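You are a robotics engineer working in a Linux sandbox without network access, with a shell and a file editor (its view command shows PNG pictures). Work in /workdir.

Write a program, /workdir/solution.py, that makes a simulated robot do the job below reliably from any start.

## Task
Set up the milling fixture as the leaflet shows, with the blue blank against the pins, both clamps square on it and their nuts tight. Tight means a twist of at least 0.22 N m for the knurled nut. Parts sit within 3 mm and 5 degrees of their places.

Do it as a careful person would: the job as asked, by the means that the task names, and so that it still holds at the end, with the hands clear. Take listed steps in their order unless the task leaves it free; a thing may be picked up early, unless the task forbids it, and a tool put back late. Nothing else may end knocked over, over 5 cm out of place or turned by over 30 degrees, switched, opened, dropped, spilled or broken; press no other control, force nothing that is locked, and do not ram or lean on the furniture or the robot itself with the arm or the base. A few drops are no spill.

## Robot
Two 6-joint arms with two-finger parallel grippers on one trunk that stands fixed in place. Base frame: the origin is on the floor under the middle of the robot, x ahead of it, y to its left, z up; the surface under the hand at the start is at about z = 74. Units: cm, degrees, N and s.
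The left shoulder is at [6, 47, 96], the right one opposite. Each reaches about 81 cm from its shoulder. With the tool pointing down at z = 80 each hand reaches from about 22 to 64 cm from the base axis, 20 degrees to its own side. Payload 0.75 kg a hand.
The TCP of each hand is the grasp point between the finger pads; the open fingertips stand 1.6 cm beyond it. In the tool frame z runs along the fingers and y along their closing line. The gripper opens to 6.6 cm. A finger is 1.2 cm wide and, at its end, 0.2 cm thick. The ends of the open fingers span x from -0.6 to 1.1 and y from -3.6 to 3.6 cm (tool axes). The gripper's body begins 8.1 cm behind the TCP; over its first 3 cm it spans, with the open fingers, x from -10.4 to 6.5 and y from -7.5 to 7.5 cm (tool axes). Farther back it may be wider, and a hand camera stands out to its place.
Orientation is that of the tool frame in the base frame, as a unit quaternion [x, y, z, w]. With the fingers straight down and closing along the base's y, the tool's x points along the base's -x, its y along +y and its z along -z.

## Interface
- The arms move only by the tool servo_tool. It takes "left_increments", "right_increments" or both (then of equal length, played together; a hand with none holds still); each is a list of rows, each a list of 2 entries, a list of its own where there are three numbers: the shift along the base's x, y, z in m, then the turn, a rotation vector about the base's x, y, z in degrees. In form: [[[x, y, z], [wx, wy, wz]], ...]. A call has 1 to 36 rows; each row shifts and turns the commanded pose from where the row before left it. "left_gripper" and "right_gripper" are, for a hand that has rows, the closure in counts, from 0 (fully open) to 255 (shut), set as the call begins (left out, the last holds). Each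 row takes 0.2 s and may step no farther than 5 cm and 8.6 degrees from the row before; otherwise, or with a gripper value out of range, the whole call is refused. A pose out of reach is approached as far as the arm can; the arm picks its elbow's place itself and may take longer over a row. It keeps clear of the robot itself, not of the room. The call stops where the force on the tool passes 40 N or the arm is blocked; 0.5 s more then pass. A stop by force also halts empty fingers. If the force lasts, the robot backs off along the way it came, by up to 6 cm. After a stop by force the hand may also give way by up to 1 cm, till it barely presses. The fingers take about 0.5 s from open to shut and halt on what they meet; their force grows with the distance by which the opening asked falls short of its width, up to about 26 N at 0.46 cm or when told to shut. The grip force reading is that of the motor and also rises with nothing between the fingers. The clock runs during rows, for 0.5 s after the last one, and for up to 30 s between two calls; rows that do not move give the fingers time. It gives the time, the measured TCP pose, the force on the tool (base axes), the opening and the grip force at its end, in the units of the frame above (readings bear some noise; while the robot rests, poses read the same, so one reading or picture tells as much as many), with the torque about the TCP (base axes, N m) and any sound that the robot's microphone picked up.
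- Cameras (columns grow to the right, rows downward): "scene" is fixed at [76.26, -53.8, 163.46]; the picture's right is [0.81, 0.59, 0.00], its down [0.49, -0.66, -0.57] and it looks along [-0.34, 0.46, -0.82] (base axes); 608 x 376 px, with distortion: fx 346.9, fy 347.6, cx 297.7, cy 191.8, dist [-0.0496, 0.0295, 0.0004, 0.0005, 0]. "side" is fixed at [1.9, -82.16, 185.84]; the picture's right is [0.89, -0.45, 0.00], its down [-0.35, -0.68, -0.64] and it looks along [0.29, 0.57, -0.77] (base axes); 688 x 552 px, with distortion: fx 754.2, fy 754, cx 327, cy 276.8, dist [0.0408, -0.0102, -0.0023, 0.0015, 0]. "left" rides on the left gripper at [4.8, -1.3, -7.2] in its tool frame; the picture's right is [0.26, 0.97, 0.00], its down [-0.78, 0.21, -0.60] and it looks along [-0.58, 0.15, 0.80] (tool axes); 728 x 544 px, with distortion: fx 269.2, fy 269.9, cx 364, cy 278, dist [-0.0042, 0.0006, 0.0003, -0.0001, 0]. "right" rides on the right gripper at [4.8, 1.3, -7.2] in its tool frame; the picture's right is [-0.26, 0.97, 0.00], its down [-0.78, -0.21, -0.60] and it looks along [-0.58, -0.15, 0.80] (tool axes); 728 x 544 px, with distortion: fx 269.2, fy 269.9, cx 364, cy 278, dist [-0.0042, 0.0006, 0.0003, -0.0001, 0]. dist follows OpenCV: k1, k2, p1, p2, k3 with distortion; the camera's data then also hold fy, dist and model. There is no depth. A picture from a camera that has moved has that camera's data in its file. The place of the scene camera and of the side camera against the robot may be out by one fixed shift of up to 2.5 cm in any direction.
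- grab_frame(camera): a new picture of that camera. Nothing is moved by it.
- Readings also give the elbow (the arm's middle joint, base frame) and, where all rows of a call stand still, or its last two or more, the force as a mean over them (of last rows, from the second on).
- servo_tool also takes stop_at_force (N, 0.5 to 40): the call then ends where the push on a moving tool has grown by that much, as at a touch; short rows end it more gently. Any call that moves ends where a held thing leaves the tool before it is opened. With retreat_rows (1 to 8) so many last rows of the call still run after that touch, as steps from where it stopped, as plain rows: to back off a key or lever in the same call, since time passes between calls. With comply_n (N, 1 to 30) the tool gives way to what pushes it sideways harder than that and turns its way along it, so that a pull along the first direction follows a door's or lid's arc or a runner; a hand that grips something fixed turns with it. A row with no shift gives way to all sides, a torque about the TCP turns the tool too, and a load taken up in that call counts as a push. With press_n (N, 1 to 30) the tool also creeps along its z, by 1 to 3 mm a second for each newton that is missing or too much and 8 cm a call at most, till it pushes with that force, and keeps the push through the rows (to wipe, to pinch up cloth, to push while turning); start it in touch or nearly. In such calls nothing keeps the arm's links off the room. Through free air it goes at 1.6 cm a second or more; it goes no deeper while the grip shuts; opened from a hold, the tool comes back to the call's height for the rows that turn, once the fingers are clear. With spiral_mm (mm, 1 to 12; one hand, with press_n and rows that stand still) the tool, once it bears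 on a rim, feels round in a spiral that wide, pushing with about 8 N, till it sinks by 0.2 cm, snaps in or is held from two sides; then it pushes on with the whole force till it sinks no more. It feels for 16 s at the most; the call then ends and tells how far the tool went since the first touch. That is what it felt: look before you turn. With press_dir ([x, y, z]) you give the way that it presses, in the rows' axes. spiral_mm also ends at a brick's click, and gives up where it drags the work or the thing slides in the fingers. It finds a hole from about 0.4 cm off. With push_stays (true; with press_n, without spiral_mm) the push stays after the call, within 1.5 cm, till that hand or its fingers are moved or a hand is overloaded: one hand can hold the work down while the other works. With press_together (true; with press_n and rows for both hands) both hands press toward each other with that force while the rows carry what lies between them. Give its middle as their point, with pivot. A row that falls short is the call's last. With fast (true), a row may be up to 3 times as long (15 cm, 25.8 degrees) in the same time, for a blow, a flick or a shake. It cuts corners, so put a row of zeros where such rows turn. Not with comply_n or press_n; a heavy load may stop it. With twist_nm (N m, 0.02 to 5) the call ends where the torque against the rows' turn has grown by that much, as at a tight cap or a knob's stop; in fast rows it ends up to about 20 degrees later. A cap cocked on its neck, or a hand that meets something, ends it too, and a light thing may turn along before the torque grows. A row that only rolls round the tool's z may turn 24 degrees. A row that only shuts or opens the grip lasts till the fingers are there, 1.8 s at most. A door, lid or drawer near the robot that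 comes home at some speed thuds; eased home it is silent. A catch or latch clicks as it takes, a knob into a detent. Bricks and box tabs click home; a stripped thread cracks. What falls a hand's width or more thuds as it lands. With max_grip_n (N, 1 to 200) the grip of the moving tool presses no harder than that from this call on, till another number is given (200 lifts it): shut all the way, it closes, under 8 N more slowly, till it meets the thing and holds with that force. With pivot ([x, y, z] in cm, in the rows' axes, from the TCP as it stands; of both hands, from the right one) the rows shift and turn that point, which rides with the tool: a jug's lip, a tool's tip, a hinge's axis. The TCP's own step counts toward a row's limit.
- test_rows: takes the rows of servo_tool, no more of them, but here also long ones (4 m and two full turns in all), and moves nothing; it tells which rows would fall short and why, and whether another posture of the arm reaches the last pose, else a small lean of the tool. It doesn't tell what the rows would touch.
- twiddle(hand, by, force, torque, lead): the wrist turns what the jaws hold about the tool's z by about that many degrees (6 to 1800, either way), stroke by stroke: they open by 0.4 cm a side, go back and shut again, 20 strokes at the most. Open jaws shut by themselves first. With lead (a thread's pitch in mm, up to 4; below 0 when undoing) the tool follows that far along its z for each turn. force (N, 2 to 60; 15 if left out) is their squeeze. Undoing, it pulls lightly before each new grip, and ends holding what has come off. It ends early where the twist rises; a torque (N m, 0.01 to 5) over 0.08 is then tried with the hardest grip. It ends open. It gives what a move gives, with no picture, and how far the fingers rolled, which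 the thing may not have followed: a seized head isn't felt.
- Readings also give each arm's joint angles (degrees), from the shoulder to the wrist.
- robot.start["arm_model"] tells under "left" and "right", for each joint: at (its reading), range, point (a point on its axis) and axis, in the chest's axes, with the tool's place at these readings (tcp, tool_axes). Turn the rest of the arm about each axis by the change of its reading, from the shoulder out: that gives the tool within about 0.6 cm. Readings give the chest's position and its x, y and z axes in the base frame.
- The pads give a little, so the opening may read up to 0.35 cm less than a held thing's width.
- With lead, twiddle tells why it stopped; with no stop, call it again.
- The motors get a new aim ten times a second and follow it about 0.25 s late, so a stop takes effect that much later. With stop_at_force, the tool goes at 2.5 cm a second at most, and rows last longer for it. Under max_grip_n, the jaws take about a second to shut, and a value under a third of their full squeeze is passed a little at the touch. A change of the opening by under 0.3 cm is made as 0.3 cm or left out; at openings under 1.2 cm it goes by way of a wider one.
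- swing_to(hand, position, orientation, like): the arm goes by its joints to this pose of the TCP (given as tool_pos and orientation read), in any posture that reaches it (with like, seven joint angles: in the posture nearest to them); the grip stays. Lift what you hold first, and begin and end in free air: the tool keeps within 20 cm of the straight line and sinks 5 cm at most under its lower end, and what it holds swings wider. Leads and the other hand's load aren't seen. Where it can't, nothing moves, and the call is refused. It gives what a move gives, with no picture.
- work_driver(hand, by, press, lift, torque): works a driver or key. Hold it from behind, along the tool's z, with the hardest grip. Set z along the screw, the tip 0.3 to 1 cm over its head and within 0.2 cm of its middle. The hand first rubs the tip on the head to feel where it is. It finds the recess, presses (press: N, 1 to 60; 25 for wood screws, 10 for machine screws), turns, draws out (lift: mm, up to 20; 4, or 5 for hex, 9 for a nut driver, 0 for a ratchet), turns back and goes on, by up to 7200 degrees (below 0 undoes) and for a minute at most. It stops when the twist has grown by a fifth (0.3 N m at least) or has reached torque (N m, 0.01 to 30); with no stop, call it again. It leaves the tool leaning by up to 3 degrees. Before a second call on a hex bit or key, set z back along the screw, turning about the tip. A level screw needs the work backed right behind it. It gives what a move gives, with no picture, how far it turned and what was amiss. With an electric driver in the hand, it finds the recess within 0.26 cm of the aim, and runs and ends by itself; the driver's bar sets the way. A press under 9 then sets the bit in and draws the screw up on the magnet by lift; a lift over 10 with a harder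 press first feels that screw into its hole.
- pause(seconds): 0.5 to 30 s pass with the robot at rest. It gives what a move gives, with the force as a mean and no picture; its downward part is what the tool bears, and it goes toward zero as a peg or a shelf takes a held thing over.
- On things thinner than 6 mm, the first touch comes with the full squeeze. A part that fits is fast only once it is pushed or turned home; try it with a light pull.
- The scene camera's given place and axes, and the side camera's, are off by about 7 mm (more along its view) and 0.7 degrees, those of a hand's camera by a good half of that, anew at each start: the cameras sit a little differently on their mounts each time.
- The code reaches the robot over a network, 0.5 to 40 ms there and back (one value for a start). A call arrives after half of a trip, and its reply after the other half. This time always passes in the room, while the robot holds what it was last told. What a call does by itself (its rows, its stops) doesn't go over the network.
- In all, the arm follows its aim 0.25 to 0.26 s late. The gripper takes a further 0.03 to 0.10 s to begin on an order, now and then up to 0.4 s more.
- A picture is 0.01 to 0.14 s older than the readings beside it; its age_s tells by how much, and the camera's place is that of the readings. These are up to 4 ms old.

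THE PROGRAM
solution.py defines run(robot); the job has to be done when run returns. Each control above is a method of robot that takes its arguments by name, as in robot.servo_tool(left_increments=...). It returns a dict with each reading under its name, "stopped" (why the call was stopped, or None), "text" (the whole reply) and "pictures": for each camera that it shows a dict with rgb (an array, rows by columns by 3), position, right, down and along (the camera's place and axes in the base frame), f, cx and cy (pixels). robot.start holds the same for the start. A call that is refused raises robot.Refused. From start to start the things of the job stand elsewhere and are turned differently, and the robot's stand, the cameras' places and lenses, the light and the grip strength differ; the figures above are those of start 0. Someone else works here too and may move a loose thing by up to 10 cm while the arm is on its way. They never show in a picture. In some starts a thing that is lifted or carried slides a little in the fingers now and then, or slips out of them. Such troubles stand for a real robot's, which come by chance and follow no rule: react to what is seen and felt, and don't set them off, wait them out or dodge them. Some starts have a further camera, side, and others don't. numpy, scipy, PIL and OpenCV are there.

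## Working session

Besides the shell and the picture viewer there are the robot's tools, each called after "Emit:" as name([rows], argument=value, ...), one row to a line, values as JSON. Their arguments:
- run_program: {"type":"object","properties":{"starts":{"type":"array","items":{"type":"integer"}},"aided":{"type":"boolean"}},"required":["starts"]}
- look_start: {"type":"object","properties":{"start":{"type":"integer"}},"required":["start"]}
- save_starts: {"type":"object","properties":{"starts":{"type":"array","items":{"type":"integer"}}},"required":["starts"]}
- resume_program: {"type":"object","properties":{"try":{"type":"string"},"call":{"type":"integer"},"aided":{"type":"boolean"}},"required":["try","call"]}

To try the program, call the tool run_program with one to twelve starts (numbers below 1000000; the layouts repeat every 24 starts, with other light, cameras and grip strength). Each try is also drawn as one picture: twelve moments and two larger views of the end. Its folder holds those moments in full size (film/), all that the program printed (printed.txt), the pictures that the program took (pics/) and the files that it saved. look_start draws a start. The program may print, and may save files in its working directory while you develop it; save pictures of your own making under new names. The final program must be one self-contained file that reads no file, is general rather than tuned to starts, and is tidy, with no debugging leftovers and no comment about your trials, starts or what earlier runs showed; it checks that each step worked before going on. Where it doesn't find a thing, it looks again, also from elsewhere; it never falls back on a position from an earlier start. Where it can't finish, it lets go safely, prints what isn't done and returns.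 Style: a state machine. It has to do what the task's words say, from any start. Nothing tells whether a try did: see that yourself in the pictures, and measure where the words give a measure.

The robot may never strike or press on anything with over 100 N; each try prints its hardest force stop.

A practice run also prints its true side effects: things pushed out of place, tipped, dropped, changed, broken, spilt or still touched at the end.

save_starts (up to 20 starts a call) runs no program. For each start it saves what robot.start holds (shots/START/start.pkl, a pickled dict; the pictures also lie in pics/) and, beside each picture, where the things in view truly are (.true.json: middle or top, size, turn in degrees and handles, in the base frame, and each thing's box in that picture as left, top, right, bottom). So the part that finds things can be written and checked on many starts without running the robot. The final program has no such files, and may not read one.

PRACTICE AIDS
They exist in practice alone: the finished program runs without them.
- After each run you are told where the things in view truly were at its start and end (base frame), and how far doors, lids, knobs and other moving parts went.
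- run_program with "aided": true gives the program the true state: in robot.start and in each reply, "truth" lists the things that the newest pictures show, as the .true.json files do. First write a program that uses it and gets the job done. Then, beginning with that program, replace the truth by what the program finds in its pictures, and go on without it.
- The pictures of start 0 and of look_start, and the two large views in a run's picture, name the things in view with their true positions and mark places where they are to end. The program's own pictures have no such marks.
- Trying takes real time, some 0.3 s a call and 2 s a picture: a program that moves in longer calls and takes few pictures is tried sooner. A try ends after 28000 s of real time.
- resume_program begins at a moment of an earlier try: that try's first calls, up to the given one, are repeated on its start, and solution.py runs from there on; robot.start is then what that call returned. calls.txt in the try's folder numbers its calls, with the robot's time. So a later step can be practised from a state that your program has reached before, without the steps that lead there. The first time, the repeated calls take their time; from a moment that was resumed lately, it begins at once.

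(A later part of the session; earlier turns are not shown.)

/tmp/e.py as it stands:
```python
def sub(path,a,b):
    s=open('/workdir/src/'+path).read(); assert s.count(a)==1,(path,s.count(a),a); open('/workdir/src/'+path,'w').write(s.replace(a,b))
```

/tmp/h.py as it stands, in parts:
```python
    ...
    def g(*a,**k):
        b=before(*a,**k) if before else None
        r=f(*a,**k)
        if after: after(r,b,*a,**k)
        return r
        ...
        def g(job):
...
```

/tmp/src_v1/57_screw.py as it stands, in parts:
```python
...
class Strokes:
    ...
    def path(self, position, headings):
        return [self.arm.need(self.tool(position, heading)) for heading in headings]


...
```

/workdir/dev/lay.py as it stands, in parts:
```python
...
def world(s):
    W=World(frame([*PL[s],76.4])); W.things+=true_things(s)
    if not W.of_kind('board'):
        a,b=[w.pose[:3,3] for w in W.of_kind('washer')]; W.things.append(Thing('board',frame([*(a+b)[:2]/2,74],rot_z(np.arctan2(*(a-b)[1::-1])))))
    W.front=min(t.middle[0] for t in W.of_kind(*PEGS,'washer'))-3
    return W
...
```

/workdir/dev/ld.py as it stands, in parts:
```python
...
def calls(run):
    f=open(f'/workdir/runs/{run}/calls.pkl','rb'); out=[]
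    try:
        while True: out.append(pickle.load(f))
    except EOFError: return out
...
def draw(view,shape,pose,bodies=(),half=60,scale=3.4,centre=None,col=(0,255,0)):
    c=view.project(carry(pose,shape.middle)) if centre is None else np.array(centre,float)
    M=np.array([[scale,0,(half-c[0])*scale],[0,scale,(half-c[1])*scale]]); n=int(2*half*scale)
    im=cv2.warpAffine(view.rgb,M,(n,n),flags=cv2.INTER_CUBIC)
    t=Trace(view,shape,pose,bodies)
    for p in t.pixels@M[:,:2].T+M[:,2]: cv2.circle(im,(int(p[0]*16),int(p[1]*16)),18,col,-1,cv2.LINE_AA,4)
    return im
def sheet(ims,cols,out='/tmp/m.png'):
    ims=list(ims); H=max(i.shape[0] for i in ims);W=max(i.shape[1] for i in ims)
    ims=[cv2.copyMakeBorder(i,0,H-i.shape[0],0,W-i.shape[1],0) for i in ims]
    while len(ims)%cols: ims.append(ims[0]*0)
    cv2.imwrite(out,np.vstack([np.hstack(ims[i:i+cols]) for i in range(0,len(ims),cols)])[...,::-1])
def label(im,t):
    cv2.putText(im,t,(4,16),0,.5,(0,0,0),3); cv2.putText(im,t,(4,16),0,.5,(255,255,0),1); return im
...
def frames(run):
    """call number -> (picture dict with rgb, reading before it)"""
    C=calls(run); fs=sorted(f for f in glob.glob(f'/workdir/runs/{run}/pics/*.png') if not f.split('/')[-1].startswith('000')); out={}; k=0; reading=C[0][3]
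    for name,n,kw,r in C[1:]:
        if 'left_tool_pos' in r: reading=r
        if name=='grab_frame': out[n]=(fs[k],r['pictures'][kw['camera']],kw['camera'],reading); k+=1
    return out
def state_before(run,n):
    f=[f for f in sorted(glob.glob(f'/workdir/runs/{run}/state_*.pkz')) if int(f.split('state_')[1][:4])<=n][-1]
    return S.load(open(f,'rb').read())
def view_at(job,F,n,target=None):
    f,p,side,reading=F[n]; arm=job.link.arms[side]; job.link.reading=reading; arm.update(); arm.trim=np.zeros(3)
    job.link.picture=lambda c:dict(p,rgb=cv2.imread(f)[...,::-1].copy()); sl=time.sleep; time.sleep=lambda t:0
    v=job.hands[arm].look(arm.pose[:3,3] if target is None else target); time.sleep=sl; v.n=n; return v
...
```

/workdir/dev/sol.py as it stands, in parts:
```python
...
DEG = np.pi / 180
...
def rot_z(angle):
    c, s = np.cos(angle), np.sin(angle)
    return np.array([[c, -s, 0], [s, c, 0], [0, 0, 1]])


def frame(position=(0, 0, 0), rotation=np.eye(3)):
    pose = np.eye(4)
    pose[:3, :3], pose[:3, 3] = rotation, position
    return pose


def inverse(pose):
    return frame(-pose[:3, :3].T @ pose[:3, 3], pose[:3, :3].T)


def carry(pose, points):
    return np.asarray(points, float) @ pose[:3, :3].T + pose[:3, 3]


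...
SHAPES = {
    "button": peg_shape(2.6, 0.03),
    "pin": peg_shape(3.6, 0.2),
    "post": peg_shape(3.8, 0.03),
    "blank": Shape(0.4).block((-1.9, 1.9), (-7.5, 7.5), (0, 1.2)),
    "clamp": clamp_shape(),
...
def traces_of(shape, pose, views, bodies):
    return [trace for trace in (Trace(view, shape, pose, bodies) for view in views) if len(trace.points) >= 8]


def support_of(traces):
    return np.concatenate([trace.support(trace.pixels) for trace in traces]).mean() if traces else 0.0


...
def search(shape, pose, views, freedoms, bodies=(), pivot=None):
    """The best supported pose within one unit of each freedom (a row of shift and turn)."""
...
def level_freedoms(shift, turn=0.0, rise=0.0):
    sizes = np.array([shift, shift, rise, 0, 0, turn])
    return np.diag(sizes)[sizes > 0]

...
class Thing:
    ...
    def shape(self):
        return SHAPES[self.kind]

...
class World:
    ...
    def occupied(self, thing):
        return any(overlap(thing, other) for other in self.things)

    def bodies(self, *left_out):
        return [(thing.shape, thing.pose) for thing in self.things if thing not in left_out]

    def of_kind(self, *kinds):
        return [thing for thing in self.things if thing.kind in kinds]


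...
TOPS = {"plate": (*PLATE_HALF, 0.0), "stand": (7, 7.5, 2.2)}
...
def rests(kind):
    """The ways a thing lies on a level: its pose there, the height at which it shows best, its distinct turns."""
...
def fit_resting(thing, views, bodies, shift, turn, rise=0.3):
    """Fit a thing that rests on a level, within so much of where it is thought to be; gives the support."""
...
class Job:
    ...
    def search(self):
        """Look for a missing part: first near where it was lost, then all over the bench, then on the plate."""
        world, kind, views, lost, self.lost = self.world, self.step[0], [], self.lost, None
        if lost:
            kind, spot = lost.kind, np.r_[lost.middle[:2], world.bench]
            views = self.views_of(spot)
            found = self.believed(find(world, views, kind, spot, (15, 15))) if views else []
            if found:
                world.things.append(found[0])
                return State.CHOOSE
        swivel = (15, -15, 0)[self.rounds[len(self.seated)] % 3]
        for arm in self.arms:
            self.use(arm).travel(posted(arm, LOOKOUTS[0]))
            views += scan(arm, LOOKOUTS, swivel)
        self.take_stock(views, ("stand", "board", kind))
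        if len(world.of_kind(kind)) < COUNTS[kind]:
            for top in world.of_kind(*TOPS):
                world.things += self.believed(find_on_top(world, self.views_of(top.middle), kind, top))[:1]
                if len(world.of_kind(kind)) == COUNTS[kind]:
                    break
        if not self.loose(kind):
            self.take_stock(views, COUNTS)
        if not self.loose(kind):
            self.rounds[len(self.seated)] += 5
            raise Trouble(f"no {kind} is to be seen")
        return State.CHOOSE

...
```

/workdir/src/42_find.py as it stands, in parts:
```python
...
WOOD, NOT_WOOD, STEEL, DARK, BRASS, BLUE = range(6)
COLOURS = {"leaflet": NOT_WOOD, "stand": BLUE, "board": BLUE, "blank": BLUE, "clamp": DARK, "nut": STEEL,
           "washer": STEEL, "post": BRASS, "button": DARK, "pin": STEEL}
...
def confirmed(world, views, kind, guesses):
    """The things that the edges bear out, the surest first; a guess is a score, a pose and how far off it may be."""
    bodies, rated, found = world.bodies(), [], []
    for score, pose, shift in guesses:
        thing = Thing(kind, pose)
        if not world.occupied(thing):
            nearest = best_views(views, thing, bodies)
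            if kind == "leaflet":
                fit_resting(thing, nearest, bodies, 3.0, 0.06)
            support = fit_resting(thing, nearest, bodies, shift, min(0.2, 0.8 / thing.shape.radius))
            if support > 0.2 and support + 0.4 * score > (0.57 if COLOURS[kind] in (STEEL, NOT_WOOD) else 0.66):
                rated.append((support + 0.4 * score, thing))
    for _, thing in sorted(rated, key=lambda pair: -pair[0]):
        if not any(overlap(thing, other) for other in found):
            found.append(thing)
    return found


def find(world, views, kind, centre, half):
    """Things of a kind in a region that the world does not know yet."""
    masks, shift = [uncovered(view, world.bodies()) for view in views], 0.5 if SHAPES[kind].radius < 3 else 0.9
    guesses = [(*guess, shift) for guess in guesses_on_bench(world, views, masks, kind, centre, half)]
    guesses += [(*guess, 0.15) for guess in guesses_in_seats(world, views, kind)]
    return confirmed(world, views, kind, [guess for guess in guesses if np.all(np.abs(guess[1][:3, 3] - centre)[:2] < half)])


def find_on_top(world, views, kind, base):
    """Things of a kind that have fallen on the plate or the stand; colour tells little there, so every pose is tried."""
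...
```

```bash
cd /workdir; tail -50 runs/027_start37/log.txt | cut -c1-200; cat dev/rec.py dev/t.py | head -120
```

```text
[135 237]  brought [ 0.6 -0.4  0.4] [-0.  0. -0.] F [-5.8  4.6  1.9]
[135 237]  entered [ 0.6 -0.4  3.9] [-0.  0. -0.] F [-5.8  4.6  1.9]
[138 240]  see PLACED1 button 0.46 [ 0.  -0.1  0.1] 0.0
[138 240] ===== 1 button [54.23 42.78 75.43] left cost 1.0 open 2.8/2.5 pick [54.61 42.78 77.16] h-0 l0 drop [42.12  9.54 78.45] h-45 l0  cpu 1
[140 245]  see PICK button 0.80 [ 0.7 -0.  -1.7] 0.0 trim [0. 0. 0.]
[142 248]  took [1.6 0.  0.4] w 1.25
[145 254]  held 0.39 [ 0.1  0.1 -0. ] [-0.   3.2 -0. ] trim [ 0.2  0.4 -0.2] w 1.22 [0.4]
[146 256]  aligned [0.6 0.4 0.1] [0.1 0.  0. ] F [ 5.4 -5.5 -2. ]
[147 257]  brought [ 0.3 -0.2  1.5] [-0.1  0.  -0. ] F [ 0.6 -2.   2.1]
[148 257]  held 0.43 [ 0.3  0.1 -0.3] [-0.  -3.1 -0. ] trim [ 0.1  0.  -0.2] w 1.25 
[149 259]  brought [ 0.1 -0.8  0.7] [-0.3 -0.2  0. ] F [-4.7  4.4  0.9]
[149 259]  entered [ 0.1 -0.8  4.2] [-0.3 -0.2  0. ] F [-4.7  4.4  0.9]
[152 262]  see PLACED1 button 0.47 [ 0.  -0.  -0.2] 0.0
[152 262] choose -> SEARCH
[192 311]  NOTE on top plate [] cpu 42
[198 350]  NOTE on top stand [] cpu 21
[198 350] !!! TROUBLE search no button is to be seen
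[198 350] PRINT search: no button is to be seen
[200 382] recover -> CHOOSE
[200 382] choose -> SEARCH
[240 431]  NOTE on top plate [] cpu 45
[246 470]  NOTE on top stand [] cpu 21
[246 470] !!! TROUBLE search no button is to be seen
[246 470] PRINT search: no button is to be seen
[248 502] recover -> CHOOSE
[248 502] choose -> SEARCH
[288 552]  NOTE on top plate [] cpu 45
[294 592]  NOTE on top stand [] cpu 22
[294 592] !!! TROUBLE search no button is to be seen
[294 592] PRINT search: no button is to be seen
[296 624] recover -> CHOOSE
[296 624] choose -> SEARCH
[336 673]  NOTE on top plate [] cpu 43
[342 712]  NOTE on top stand [] cpu 20
[342 712] !!! TROUBLE search no button is to be seen
[342 712] PRINT search: no button is to be seen
[342 712] PRINT not done: a button is not in its place
[342 712] PRINT not done: a pin is not in its place
[342 712] PRINT not done: a pin is not in its place
[342 712] PRINT not done: a pin is not in its place
[342 712] PRINT not done: a post is not in its place
[342 712] PRINT not done: a post is not in its place
[342 712] PRINT not done: a blank is not in its place
[342 712] PRINT not done: a clamp is not in its place
[342 712] PRINT not done: a clamp is not in its place
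[342 712] PRINT not done: a washer is not in its place
[342 712] PRINT not done: a washer is not in its place
[342 712] PRINT not done: a nut is not in its place
[342 712] PRINT not done: a nut is not in its place
[343 745] finish -> DONE

# ---- development only
import builtins, pickle, time, sys, zlib, base64, traceback
class Rec:
    """records every call"""
    def __init__(s,robot,first=0): s.r=robot; s.start=robot.start; s.Refused=robot.Refused; s.n=first; s.f=open('calls.pkl','wb'); pickle.dump(('start',first,{},{k:v for k,v in robot.start.items()}),s.f); s.t=0
    def __getattr__(s,name):
        def f(**kw):
            r=getattr(s.r,name)(**kw); s.n+=1; s.t=r.get('time',s.t)
            d=dict(r); d['pictures']={c:{k:v for k,v in p.items() if k!='rgb'} for c,p in r.get('pictures',{}).items()}
            pickle.dump((name,s.n,kw,d),s.f); s.f.flush(); return r
        return f
LOG=None; REC=None
def log(*a):
    global LOG
    if LOG is None: LOG=open('log.txt','w')
    np.set_printoptions(precision=2,suppress=True,linewidth=200)
    builtins.print(f'[{REC.n if REC else 0} {REC.t if REC else 0:.0f}]',*[round(x,2) if isinstance(x,float) else x for x in a],file=LOG,flush=True)

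# ---- development only: helpers for experiments
SHOTS=[]; CLASSES=('Arm','Link','View','Survey','Thing','World','Job','Hold','Place','Carry','Drag','Step','Hand','State','Wrench')
def draw(view,items,centre,half=70,scale=2.9,text=''):
    c=view.project(centre); M=np.array([[scale,0,(half-c[0])*scale],[0,scale,(half-c[1])*scale]]); n=int(2*half*scale)
    im=cv2.warpAffine(view.rgb,M,(n,n),flags=cv2.INTER_CUBIC); im=np.uint8(255*(im/255)**.75)
    for k,(shape,pose) in enumerate(items):
        for p in (Trace(view,shape,pose).pixels@M[:,:2].T+M[:,2])[::2]: cv2.circle(im,(int(p[0]*16),int(p[1]*16)),16,[(0,255,0),(255,0,255)][k%2],-1,cv2.LINE_AA,4)
    text=f'{REC.n} {text}'; cv2.putText(im,text,(4,16),0,.5,(0,0,0),3); cv2.putText(im,text,(4,16),0,.5,(255,255,0),1)
    cv2.imwrite(f'dbg_{REC.n:04d}_{len(SHOTS):03d}.jpg',im[...,::-1]); SHOTS.append(1)
class Pick(pickle.Pickler):
    def persistent_id(s,o):
        if isinstance(o,Rec): return 'robot'
        for k,v in [*SHAPES.items(),*FINGERS.items()]:
            if o is v: return ('shape',k)
class Unpick(pickle.Unpickler):
    def persistent_load(s,i): return REC if i=='robot' else {**SHAPES,**FINGERS}[i[1]]
    def find_class(s,m,n): return globals()[n] if n in CLASSES else super().find_class(m,n)
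def save(obj,name=''):
    import io
    main=sys.modules.setdefault(Arm.__module__,type(sys)('m'))
    for n in CLASSES:
        if n in globals(): setattr(main,n,globals()[n])
    f=io.BytesIO(); Pick(f).dump(obj); open(f'state_{REC.n:04d}{name}.pkz','wb').write(zlib.compress(f.getvalue()))
def load(data):
    import io
    obj=Unpick(io.BytesIO(zlib.decompress(data))).load()
    for a in (obj[0] if isinstance(obj,tuple) else obj.link).arms.values(): 
        a.__dict__.setdefault('trim',np.zeros(3)); a.__dict__.setdefault('failed',[])
        if a.__dict__.pop('sense',None) is not None: a.lag=np.array([[0, 0.3, 0, 0], [-1.28, 0.18, 0.58, -0.9], [-0.6, 0.3, 0.15, -1.0],[-0.9, 0.15, 0, -2], [-0.6, 0.1, 0, -2], [0, 0.3, 0, 0]])*DEG
    return obj
def resume(robot,path,n):
    global REC
    REC=Rec(robot,n); obj=load(open('/workdir/runs/'+path,'rb').read()); link=obj[0] if isinstance(obj,tuple) else obj.link
    if 'left_tool_pos' in robot.start: link.reading=robot.start; [a.update() for a in link.arms.values()]
    return obj
def truth_things(world,s):
    import glob,json
    th={}
    for f in glob.glob(f'/workdir/shots/{s}/pics/*.true.json'):
        for t in json.load(open(f))['things']: th[(t['name'],tuple(t['centre']))]=t
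    for t in th.values():
        k={'rest button':'button','locating pin':'pin','heel post':'post','blued blank':'blank','strap clamp':'clamp','thick washer':'washer','knurled nut':'nut','pin stand':'stand','washer board':'board'}[t['name']]
        R=rot_z((t['yaw']+(90 if k in('blank','clamp') else 0))*DEG)
        P=frame([*t['centre'][:2],t['foot_top_z'][0]-74+world.bench],R)@frame([-SHAPES[k].middle[0],0,0])
        world.things.append(Thing(k,P))
def mm(v): return (np.array(v)*10).round(1)
def resume_any(robot,cands):
    """cands: (run, call, ...) ; picks the one whose recorded time matches"""
    best=None
    for c in cands:
        f=open(f'/workdir/runs/{c[0]}/calls.pkl','rb'); t=None
        try:
            while True:
                name,n,kw,r=pickle.load(f)
                if n<=c[1] and 'time' in r: t=r
        except EOFError: pass
        d=abs(t['time']-robot.start.get('time',t['time']))+sum(np.abs(np.array(t[k])-robot.start[k]).sum() for k in ('left_tool_pos','right_tool_pos') if k in robot.start)
        if 'pictures' in robot.start and robot.start['pictures']:
            p=list(robot.start['pictures'].values())[0]; q=list(r_at(c).get('pictures',{}).values())
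            d+=abs(p['f']-q[0]['f'])*100 if q else 1e3
        if best is None or d<best[0]: best=(d,c)
    c=best[1]; return resume(robot,f'{c[0]}/state_{c[1]:04d}.pkz',c[1]),c
def r_at(c):
    f=open(f'/workdir/runs/{c[0]}/calls.pkl','rb')
    while True:
        name,n,kw,r=pickle.load(f)
        if n==c[1]: return r
```

```bash
cd /workdir; cat > dev/t38.py <<'EOF'
import sys; sys.path.insert(0,'/workdir/dev')
from ld import *
run='027_start37'; job=state_before(run,153); F=frames(run); W=job.world
print(sorted(F))
views=[view_at(job,F,n,W.plate[:3,3]) for n in F if 186<=n<=192]
sheet([cv2.resize(v.rgb,None,fx=1,fy=1) for v in views],2)
EOF
python3 dev/t38.py
```

```text
[60, 72, 74, 76, 79, 81, 83, 85, 87, 89, 91, 93, 96, 98, 100, 102, 104, 106, 108, 110, 112, 114, 116, 118, 120, 122, 124, 131, 134, 138, 140, 145, 148, 152, 155, 157, 159, 161, 163, 165, 167, 169, 172, 174, 176, 178, 180, 182, 184, 186, 188, 190, 192, 194, 196, 198, 203, 205, 207, 209, 211, 213, 215, 217, 220, 222, 224, 226, 228, 230, 232, 234, 236, 238, 240, 242, 244, 246, 251, 253, 255, 257, 259, 261, 263, 265, 268, 270, 272, 274, 276, 278, 280, 282, 284, 286, 288, 290, 292, 294, 299, 301, 303, 305, 307, 309, 311, 313, 316, 318, 320, 322, 324, 326, 328, 330, 332, 334, 336, 338, 340, 342]
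```

View /tmp/m.png

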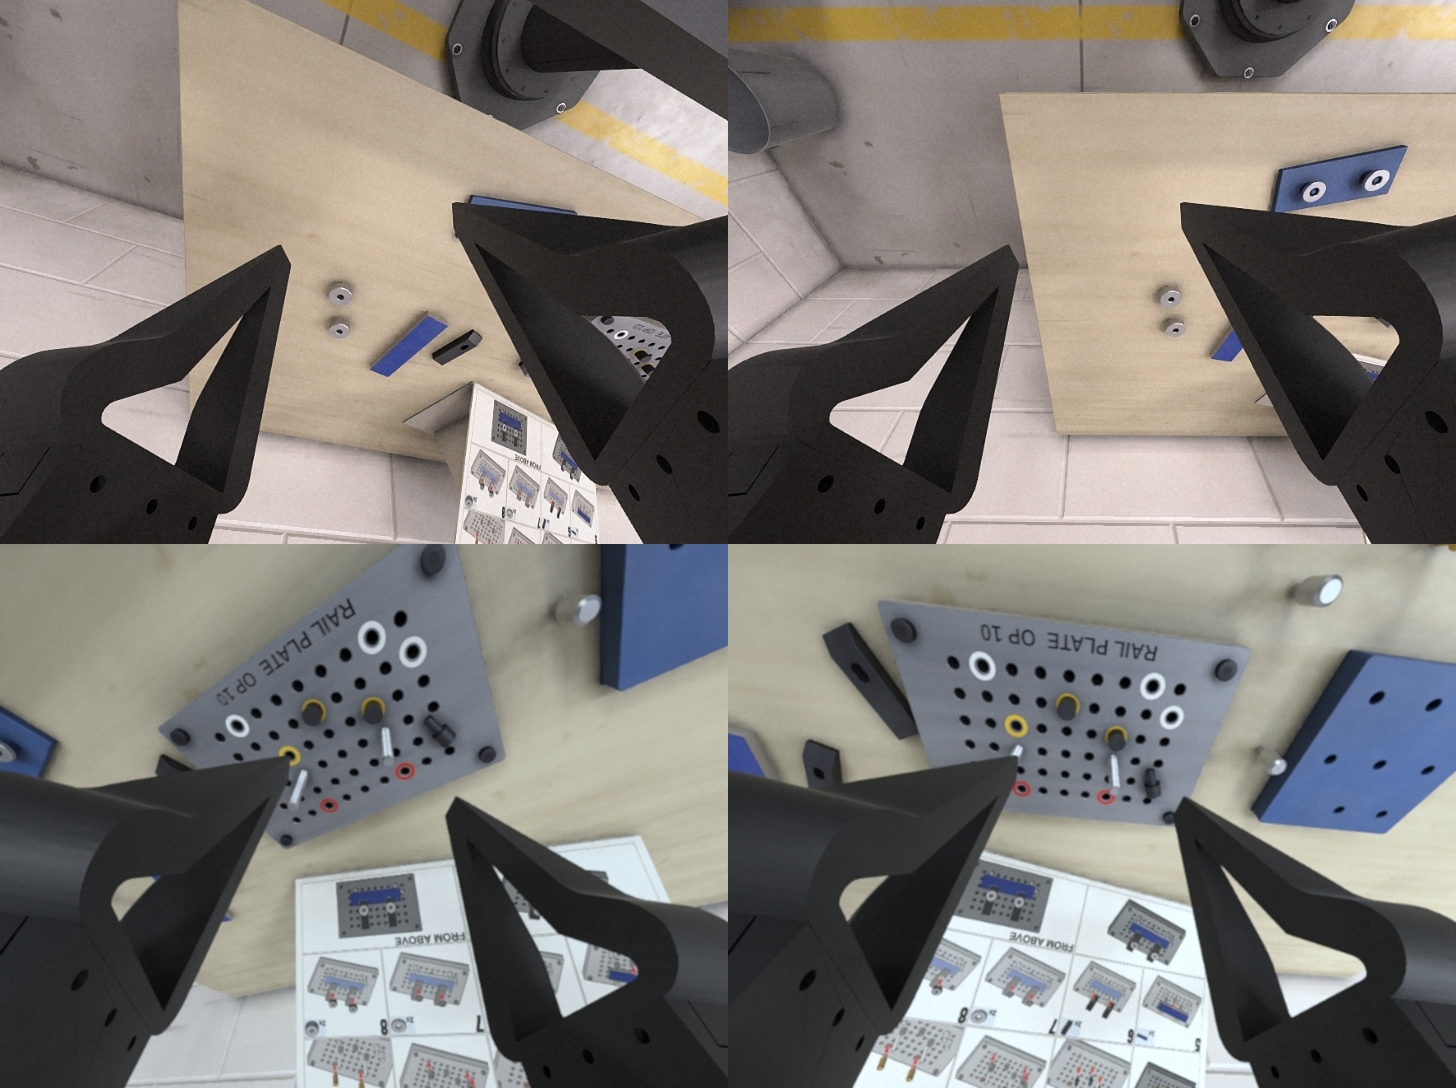

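```bash
cd /workdir; cat > dev/t38.py <<'EOF'
import sys; sys.path.insert(0,'/workdir/dev')
from ld import *
run='027_start37'; job=state_before(run,153); F=frames(run); W=job.world
views=[view_at(job,F,n,W.plate[:3,3]) for n in (190,192)]
kind='button'; base=W.things[0]
shape, (rest, _, turns), (*half, height), guesses = SHAPES[kind], rests(kind)[-1], TOPS[base.kind], []
freedoms = level_freedoms(1.4, turns[1] / 2 if len(turns) > 1 else 0)
t0=time.process_time()
for x, y, turn in itertools.product(*[np.arange(1.4 - size, size, 2.8) for size in half], turns):
    pose = search(shape, base.pose @ frame([x, y, height], rot_z(turn)) @ rest, views, freedoms)
    guesses.append((support_of(traces_of(shape, pose, views, ())), pose, 0.3))
print(time.process_time()-t0)
guesses.sort(key=lambda g:-g[0]); ims=[]
for s,p,_ in guesses[:12]:
    th=Thing(kind,p); occ=W.occupied(th); s2=fit_resting(th,views,W.bodies(),.3,.2)
    print(round(s,2),carry(p,shape.middle),occ,round(s2,2),th.middle); ims.append(label(draw(views[0],shape,th.pose,half=40),f'{s:.2f} {s2:.2f}'))
sheet(ims,4)
EOF
python3 dev/t38.py
```

```text
51.061628132
0.3 [44.2  12.16 77.1 ] False 0.22 [44.09 12.17 77.04]
0.28 [52.89 10.17 77.1 ] False 0.29 [52.92 10.16 77.02]
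0.27 [38.83  4.29 77.1 ] False 0.19 [38.86  4.34 77.27]
0.27 [40.95  2.48 77.1 ] True 0.25 [40.92  2.51 77.23]
0.27 [48.15  5.12 77.1 ] False 0.27 [48.22  5.17 77.13]
0.27 [52.89 10.17 77.1 ] False 0.29 [52.92 10.16 77.02]
0.25 [51.31  8.67 77.1 ] False 0.25 [51.28  8.65 76.99]
0.25 [40.25  0.17 77.1 ] False 0.25 [40.35  0.03 77.13]
0.24 [39.19  1.67 77.1 ] False 0.25 [39.19  1.68 77.1 ]
0.24 [53.65  9.29 77.1 ] False 0.3 [53.82  9.17 76.9 ]
0.24 [40.33  0.09 77.1 ] False 0.25 [40.36  0.02 77.12]
0.24 [41.03  2.57 77.1 ] True 0.23 [41.06  2.48 77.07]
```

View /tmp/m.png

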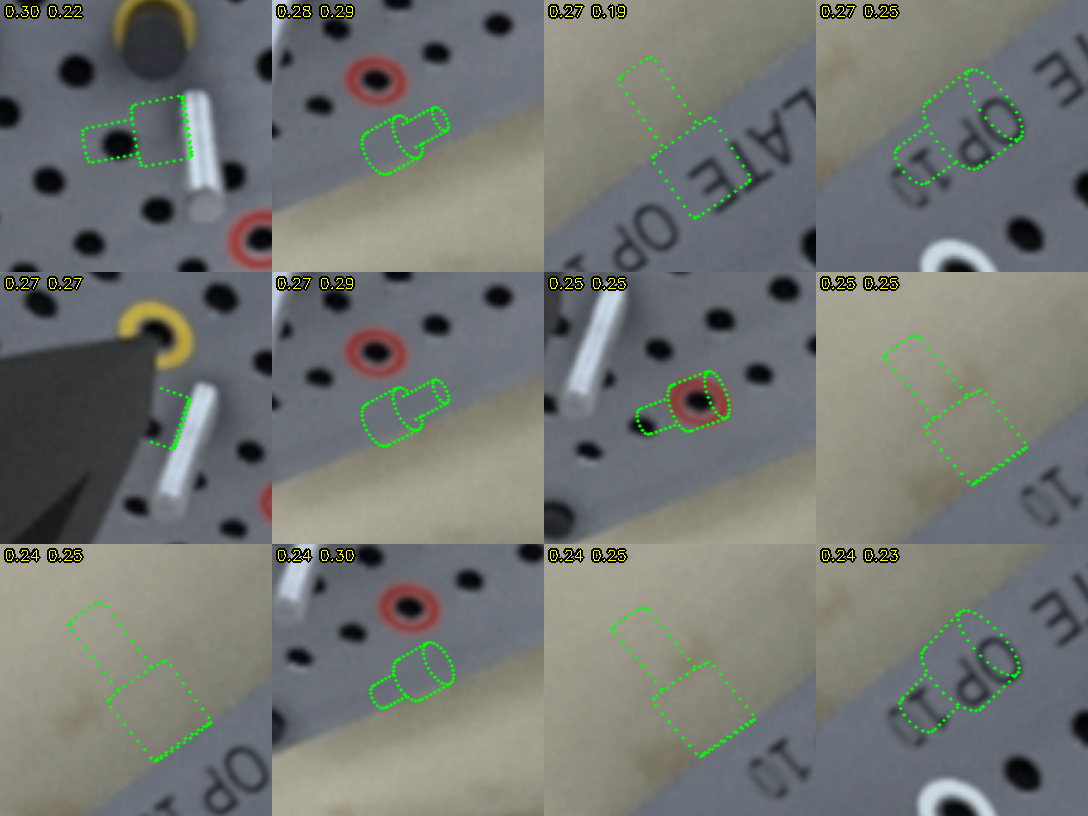

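```bash
cd /workdir; cat > dev/t38.py <<'EOF'
import sys; sys.path.insert(0,'/workdir/dev')
from ld import *
run='027_start37'; job=state_before(run,153); F=frames(run); W=job.world
views=[view_at(job,F,n,W.plate[:3,3]) for n in (190,192)]
kind='button'; base=W.things[0]; print(W.plate)
shape, (rest, _, turns) = SHAPES[kind], rests(kind)[-1]
R=[]
for turn in turns:
    th=Thing(kind,frame([47.5,17.8,W.plate[2,3]],rot_z(turn))@rest); s=fit_resting(th,views,W.bodies(),1.2,.2); R.append((s,turn/DEG,th))
R.sort(key=lambda r:-r[0]); ims=[]
for s,t,th in R[:4]:
    print(s,t,th.middle)
    for v in views: ims.append(label(draw(v,shape,th.pose,half=40),f'{s:.2f}'))
sheet(ims,4)
EOF
python3 dev/t38.py
```

```text
[[ 1.    0.    0.   44.85]
 [-0.    1.    0.    9.8 ]
 [ 0.    0.    1.   76.4 ]
 [ 0.    0.    0.    1.  ]]
0.20152746814026073 210.0 [47.86 16.18 76.75]
0.20040422704392458 225.0 [47.86 16.18 76.76]
0.16889337037672 45.0 [47.62 16.49 76.73]
0.16013508107751875 135.0 [47.85 17.34 77.15]
```

View /tmp/m.png

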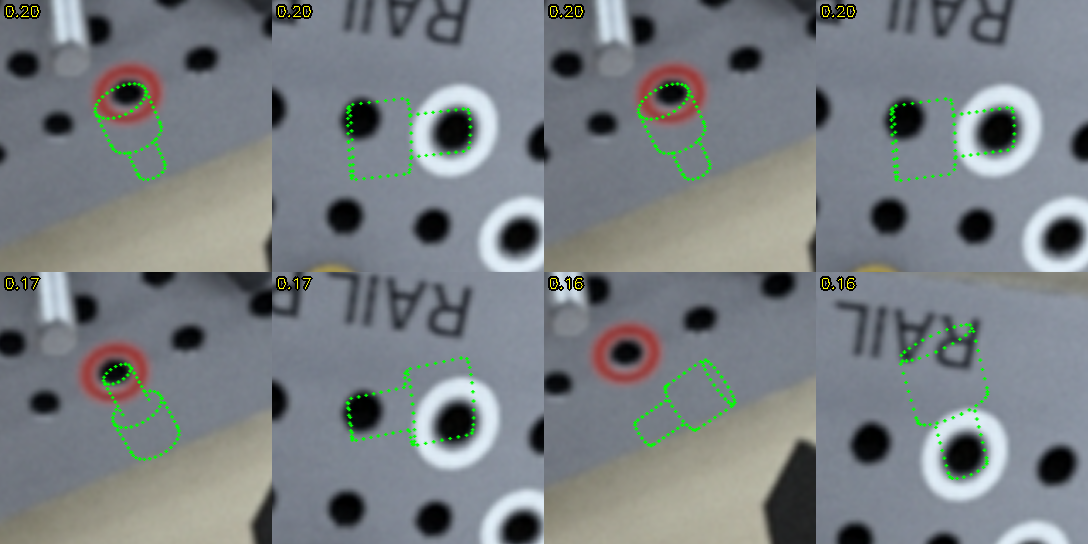

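```bash
cd /workdir; ls runs/027_start37/pics | head; ls runs/027_start37/pics/*.png | wc -l; grep -c grab_frame runs/027_start37/calls.txt; sed -n 1,5p runs/027_start37/calls.txt; sed -n 120,135p runs/027_start37/calls.txt; cd dev; python3 -c "
from ld import *
C=calls('027_start37'); print(C[0][:2],sum(c[0]=='grab_frame' for c in C)); print([(c[1],c[2]['camera']) for c in C if c[0]=='grab_frame' and 180<c[1]<200])"
```

```text
072_right.json
072_right.png
075_left.json
075_left.png
090_left.json
090_left.png
092_left.json
092_left.png
095_left.json
095_left.png
123
149
1 0.8 s swing_to
2 3.1 s servo_tool
3 3.8 s swing_to
4 7.4 s servo_tool
5 10.3 s servo_tool
120 194.8 s grab_frame
121 198.2 s servo_tool
122 198.4 s grab_frame
123 223.0 s servo_tool
124 223.3 s grab_frame
125 225.1 s servo_tool
126 225.8 s servo_tool
127 226.5 s servo_tool
128 227.5 s servo_tool
129 228.8 s servo_tool
130 232.7 s servo_tool
131 233.0 s grab_frame
132 234.5 s servo_tool
133 235.9 s servo_tool
134 236.1 s grab_frame
135 237.4 s servo_tool
('start', 58) 122
[(182, 'right'), (184, 'right'), (186, 'right'), (188, 'left'), (190, 'left'), (192, 'left'), (194, 'left'), (196, 'left'), (198, 'left')]
```

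```bash
cd /workdir; python3 - <<'EOF'
p='dev/ld.py'; s=open(p).read()
s=s.replace("out={}; k=0; reading=C[0][3]","out={}; k=len(fs)-sum(c[0]=='grab_frame' for c in C); reading=C[0][3]")
open(p,'w').write(s)
EOF
sed -i 's/for n in (190,192)/for n in (188,190,192)/' dev/t38.py; sed -i 's/sheet(ims,4)/sheet(ims[:6],3)/' dev/t38.py; python3 dev/t38.py
```

```text
[[ 1.    0.    0.   44.85]
 [-0.    1.    0.    9.8 ]
 [ 0.    0.    1.   76.4 ]
 [ 0.    0.    0.    1.  ]]
0.44711284788275646 14.999999999999998 [47.41 17.54 77.11]
0.4470662535329652 0.0 [47.41 17.54 77.11]
0.44684511015561895 29.999999999999996 [47.41 17.54 77.11]
0.44114067616183167 45.0 [47.41 17.54 77.1 ]
```

View /tmp/m.png

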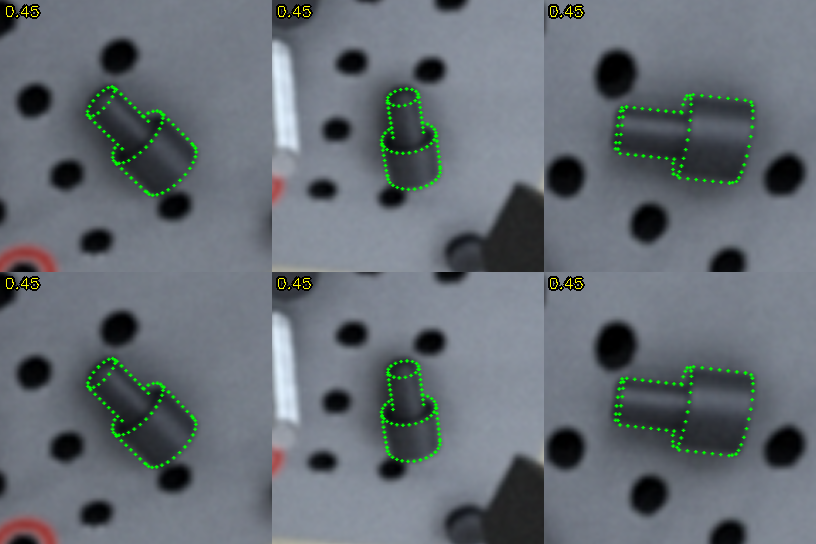

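```bash
cd /workdir; cat > dev/t38.py <<'EOF'
import sys; sys.path.insert(0,'/workdir/dev')
from ld import *
run='027_start37'; job=state_before(run,153); F=frames(run); W=job.world
base=W.things[0] if sys.argv[1]=='plate' else W.of_kind('stand')[0]
views=[view_at(job,F,n,base.middle) for n in ((188,190,192) if sys.argv[1]=='plate' else (194,196,198))]
for kind in ('button','pin','washer','nut'):
    shape, (rest, _, turns), (*half, height), guesses = SHAPES[kind], rests(kind)[-1], TOPS[base.kind], []
    freedoms = level_freedoms(1.4, turns[1] / 2 if len(turns) > 1 else 0)
    t0=time.process_time()
    for x, y, turn in itertools.product(*[np.arange(1.4 - size, size, 2.8) for size in half], turns):
        pose = search(shape, base.pose @ frame([x, y, height], rot_z(turn)) @ rest, views, freedoms)
        guesses.append((support_of(traces_of(shape, pose, views, ())), pose, 0.3))
    guesses.sort(key=lambda g:-g[0]); out=[]
    for s,p,_ in guesses[:20]:
        th=Thing(kind,p); occ=W.occupied(th); s2=fit_resting(th,views,W.bodies(),.3,.2)
        if not occ: out.append((round(float(s2),2),round(float(s),2),*carry(inverse(base.pose),th.middle).round(1).tolist()))
    print(base.kind,kind,round(time.process_time()-t0),sorted(out,reverse=True)[:6],flush=True)
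EOF
python3 dev/t38.py plate & python3 dev/t38.py stand; wait
```

```text
stand button 43 [(0.22, 0.2, -5.1, -6.3, 2.7), (0.2, 0.16, -6.2, 6.4, 2.5), (0.19, 0.18, -6.2, 6.4, 2.6), (0.19, 0.15, 6.3, -5.6, 2.5), (0.17, 0.18, 5.4, -6.3, 2.7), (0.17, 0.15, 5.3, -6.1, 2.9)]
plate button 90 [(0.45, 0.31, 2.5, 7.7, 0.7), (0.45, 0.28, 2.5, 7.7, 0.7), (0.32, 0.3, 3.8, 8.2, 0.6), (0.31, 0.28, 3.7, 8.2, 0.6), (0.25, 0.25, 4.6, -4.3, 0.3), (0.24, 0.26, 4.8, -4.4, 0.3)]
stand pin 54 [(0.28, 0.2, 6.3, -5.3, 2.4), (0.27, 0.17, 6.3, -5.3, 2.4), (0.23, 0.18, 5.3, -6.5, 2.5), (0.21, 0.19, -4.5, -6.0, 2.9), (0.21, 0.19, -6.2, 6.0, 2.4), (0.21, 0.18, 0.8, 6.0, 2.6)]
stand washer 1 [(0.33, 0.23, 5.9, -6.4, 2.1), (0.32, 0.22, 6.0, 6.6, 2.0), (0.3, 0.22, -6.0, 6.6, 2.1), (0.29, 0.18, -5.9, -6.3, 2.2), (0.2, 0.18, 5.9, -0.5, 2.1), (0.2, 0.17, -0.3, 6.5, 2.2)]
stand nut 1 [(0.15, 0.13, 5.6, -5.0, 2.7), (0.15, 0.12, 5.6, -5.0, 2.7), (0.14, 0.15, 4.7, 6.3, 3.0), (0.11, 0.12, -4.7, 6.3, 3.0), (0.11, 0.11, -4.4, -4.8, 3.0), (0.09, 0.11, 0.3, 6.3, 3.0)]
plate pin 95 [(0.3, 0.25, 4.1, -3.1, 0.3), (0.28, 0.27, 5.7, -9.1, 0.5), (0.27, 0.28, 4.0, -4.5, 0.4), (0.27, 0.24, 5.7, -4.9, 0.9), (0.26, 0.25, 2.3, 7.7, 0.7), (0.26, 0.25, 2.3, 7.7, 0.7)]
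plate washer 1 [(0.29, 0.37, 5.0, 3.7, -0.1), (0.24, 0.24, -3.1, 8.2, 0.2), (0.19, 0.44, 5.2, -4.4, 0.3), (0.17, 0.21, -6.8, -6.7, 0.2), (0.15, 0.22, -0.7, -4.3, 0.5), (0.14, 0.28, 5.3, -4.4, 0.3)]
plate nut 2 [(0.18, 0.13, 5.8, -9.2, 0.6), (0.17, 0.12, 5.7, -9.3, 0.5), (0.16, 0.17, -6.5, -9.1, 0.7), (0.13, 0.11, -5.1, -5.1, 0.6), (0.11, 0.17, 1.9, 5.5, 0.9), (0.1, 0.11, -4.0, 8.1, 0.8)]
```

```bash
cd /workdir; cat /tmp/e.py; python3 - <<'EOF'
exec(open('/tmp/e.py').read())
sub('42_find','''    """The things that the edges bear out, the surest first; a guess is a score, a pose and how far off it may be."""
    bodies, rated, found = world.bodies(), [], []
    for score, pose, shift in guesses:''','''    """The things that the edges bear out, the surest first; a guess is its merit, its pose and how far off it may be."""
    bodies, rated, found = world.bodies(), [], []
    for merit, pose, shift in guesses:''')
sub('42_find','''            if support > 0.2 and support + 0.4 * score > (0.57 if COLOURS[kind] in (STEEL, NOT_WOOD) else 0.66):
                rated.append((support + 0.4 * score, thing))''','''            if support > 0.2 and support + merit > 0.66:
                rated.append((support + merit, thing))''')
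sub('42_find','''    return confirmed(world, views, kind, [guess for guess in guesses if np.all(np.abs(guess[1][:3, 3] - centre)[:2] < half)])''','''    pale = 0.09 if COLOURS[kind] in (STEEL, NOT_WOOD) else 0.0
    return confirmed(world, views, kind, [(0.4 * score + pale, pose, shift) for score, pose, shift in guesses
                                          if np.all(np.abs(pose[:3, 3] - centre)[:2] < half)])''')
sub('42_find','''            guesses.append((support_of(traces_of(shape, pose, views, ())), pose, 0.3))
    return confirmed(world, views, kind, sorted(guesses, key=lambda guess: -guess[0])[:20])''','''            poses.append(pose)
    poses.sort(key=lambda pose: -support_of(traces_of(shape, pose, views, ())))
    return confirmed(world, views, kind, [(0.29, pose, 0.3) for pose in poses[:40]])''')
sub('42_find','(*half, height), guesses = SHAPES[kind]','(*half, height), poses = SHAPES[kind]')
sub('60_job','''            self.rounds[len(self.seated)] += 5
''','''            self.rounds[len(self.seated)] += 5
            self.phantoms.clear()
''')
EOF
bash dev/build.sh dev/rec.py dev/t.py dev/hook.py; grep -n "def confirmed" -A45 src/42_find.py | head -60
```

```text
def sub(path,a,b):
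    s=open('/workdir/src/'+path).read(); assert s.count(a)==1,(path,s.count(a),a); open('/workdir/src/'+path,'w').write(s.replace(a,b))
163:def confirmed(world, views, kind, guesses):
164-    """The things that the edges bear out, the surest first; a guess is a score, a pose and how far off it may be."""
165-    bodies, rated, found = world.bodies(), [], []
166-    for score, pose, shift in guesses:
167-        thing = Thing(kind, pose)
168-        if not world.occupied(thing):
169-            nearest = best_views(views, thing, bodies)
170-            if kind == "leaflet":
171-                fit_resting(thing, nearest, bodies, 3.0, 0.06)
172-            support = fit_resting(thing, nearest, bodies, shift, min(0.2, 0.8 / thing.shape.radius))
173-            if support > 0.2 and support + 0.4 * score > (0.57 if COLOURS[kind] in (STEEL, NOT_WOOD) else 0.66):
174-                rated.append((support + 0.4 * score, thing))
175-    for _, thing in sorted(rated, key=lambda pair: -pair[0]):
176-        if not any(overlap(thing, other) for other in found):
177-            found.append(thing)
178-    return found
179-
180-
181-def find(world, views, kind, centre, half):
182-    """Things of a kind in a region that the world does not know yet."""
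183-    masks, shift = [uncovered(view, world.bodies()) for view in views], 0.5 if SHAPES[kind].radius < 3 else 0.9
184-    guesses = [(*guess, shift) for guess in guesses_on_bench(world, views, masks, kind, centre, half)]
185-    guesses += [(*guess, 0.15) for guess in guesses_in_seats(world, views, kind)]
186-    return confirmed(world, views, kind, [guess for guess in guesses if np.all(np.abs(guess[1][:3, 3] - centre)[:2] < half)])
187-
188-
189-def find_on_top(world, views, kind, base):
190-    """Things of a kind that have fallen on the plate or the stand; colour tells little there, so every pose is tried."""
191-    shape, (rest, _, turns), (*half, height), guesses = SHAPES[kind], rests(kind)[-1], TOPS[base.kind], []
192-    freedoms = level_freedoms(1.4, turns[1] / 2 if len(turns) > 1 else 0)
193-    rings = carry(world.plate, HOLES[RINGS != "-"])
194-    for x, y, turn in itertools.product(*[np.arange(1.4 - size, size, 2.8) for size in half], turns):
195-        pose = search(shape, base.pose @ frame([x, y, height], rot_z(turn)) @ rest, views, freedoms)
196-        if kind != "washer" or np.linalg.norm(rings - pose[:3, 3], axis=1).min() > 0.5:
197-            guesses.append((support_of(traces_of(shape, pose, views, ())), pose, 0.3))
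198-    return confirmed(world, views, kind, sorted(guesses, key=lambda guess: -guess[0])[:20])
199-
200-
201-def bench_outline(world, views):
202-    """The corners of the wood round the plate."""
203-    grid = level_grid([55, 0, world.bench], 40, 62, 1)
204-    wood, known = colour_at(views, [uncovered(view, []) for view in views], grid, WOOD)
205-    near_plate = np.all(np.abs(carry(inverse(world.plate), grid))[..., :2] < PLATE_HALF + 6, axis=-1)
206-    solid = cv2.morphologyEx(np.uint8((wood > 0.6) & (known > 0.5)), cv2.MORPH_OPEN, np.ones((3, 3)))
207-    labels = cv2.connectedComponents(solid, connectivity=4)[1]
208-    ours = np.isin(labels, labels[near_plate & (labels > 0)])Traceback (most recent call last):
  File "<stdin>", line 2, in <module>
  File "<string>", line 2, in sub
FileNotFoundError: [Errno 2] No such file or directory: '/workdir/src/42_find'
```

```bash
cd /workdir; python3 - <<'EOF'
exec(open('/tmp/e.py').read())
sub('42_find.py','''    """The things that the edges bear out, the surest first; a guess is a score, a pose and how far off it may be."""
    bodies, rated, found = world.bodies(), [], []
    for score, pose, shift in guesses:''','''    """The things that the edges bear out, the surest first; a guess is a merit, a pose and how far off it may be."""
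    bodies, rated, found = world.bodies(), [], []
    for merit, pose, shift in guesses:''')
sub('42_find.py','''            if support > 0.2 and support + 0.4 * score > (0.57 if COLOURS[kind] in (STEEL, NOT_WOOD) else 0.66):
                rated.append((support + 0.4 * score, thing))''','''            if support > 0.2 and support + merit > 0.66:
                rated.append((support + merit, thing))''')
sub('42_find.py','''    return confirmed(world, views, kind, [guess for guess in guesses if np.all(np.abs(guess[1][:3, 3] - centre)[:2] < half)])''','''    pale = 0.09 if COLOURS[kind] in (STEEL, NOT_WOOD) else 0.0
    return confirmed(world, views, kind, [(0.4 * score + pale, pose, shift) for score, pose, shift in guesses
                                          if np.all(np.abs(pose[:3, 3] - centre)[:2] < half)])''')
sub('42_find.py','''            guesses.append((support_of(traces_of(shape, pose, views, ())), pose, 0.3))
    return confirmed(world, views, kind, sorted(guesses, key=lambda guess: -guess[0])[:20])''','''            poses.append(pose)
    poses.sort(key=lambda pose: -support_of(traces_of(shape, pose, views, ())))
    return confirmed(world, views, kind, [(0.29, pose, 0.3) for pose in poses[:40]])''')
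sub('42_find.py','(*half, height), guesses = SHAPES[kind]','(*half, height), poses = SHAPES[kind]')
sub('60_job.py','''            self.rounds[len(self.seated)] += 5
''','''            self.rounds[len(self.seated)] += 5
            self.phantoms.clear()
''')
EOF
bash dev/build.sh dev/rec.py dev/t.py dev/hook.py; cat > dev/t38.py <<'EOF'
import sys; sys.path.insert(0,'/workdir/dev')
from ld import *
run='027_start37'; job=state_before(run,153); F=frames(run); W=job.world
views=[view_at(job,F,n,W.plate[:3,3]) for n in (188,190,192)]
print([t.middle for t in find_on_top(W,views,'button',W.things[0])])
EOF
python3 dev/t38.py
```

```text
[array([47.41, 17.54, 77.11])]
```

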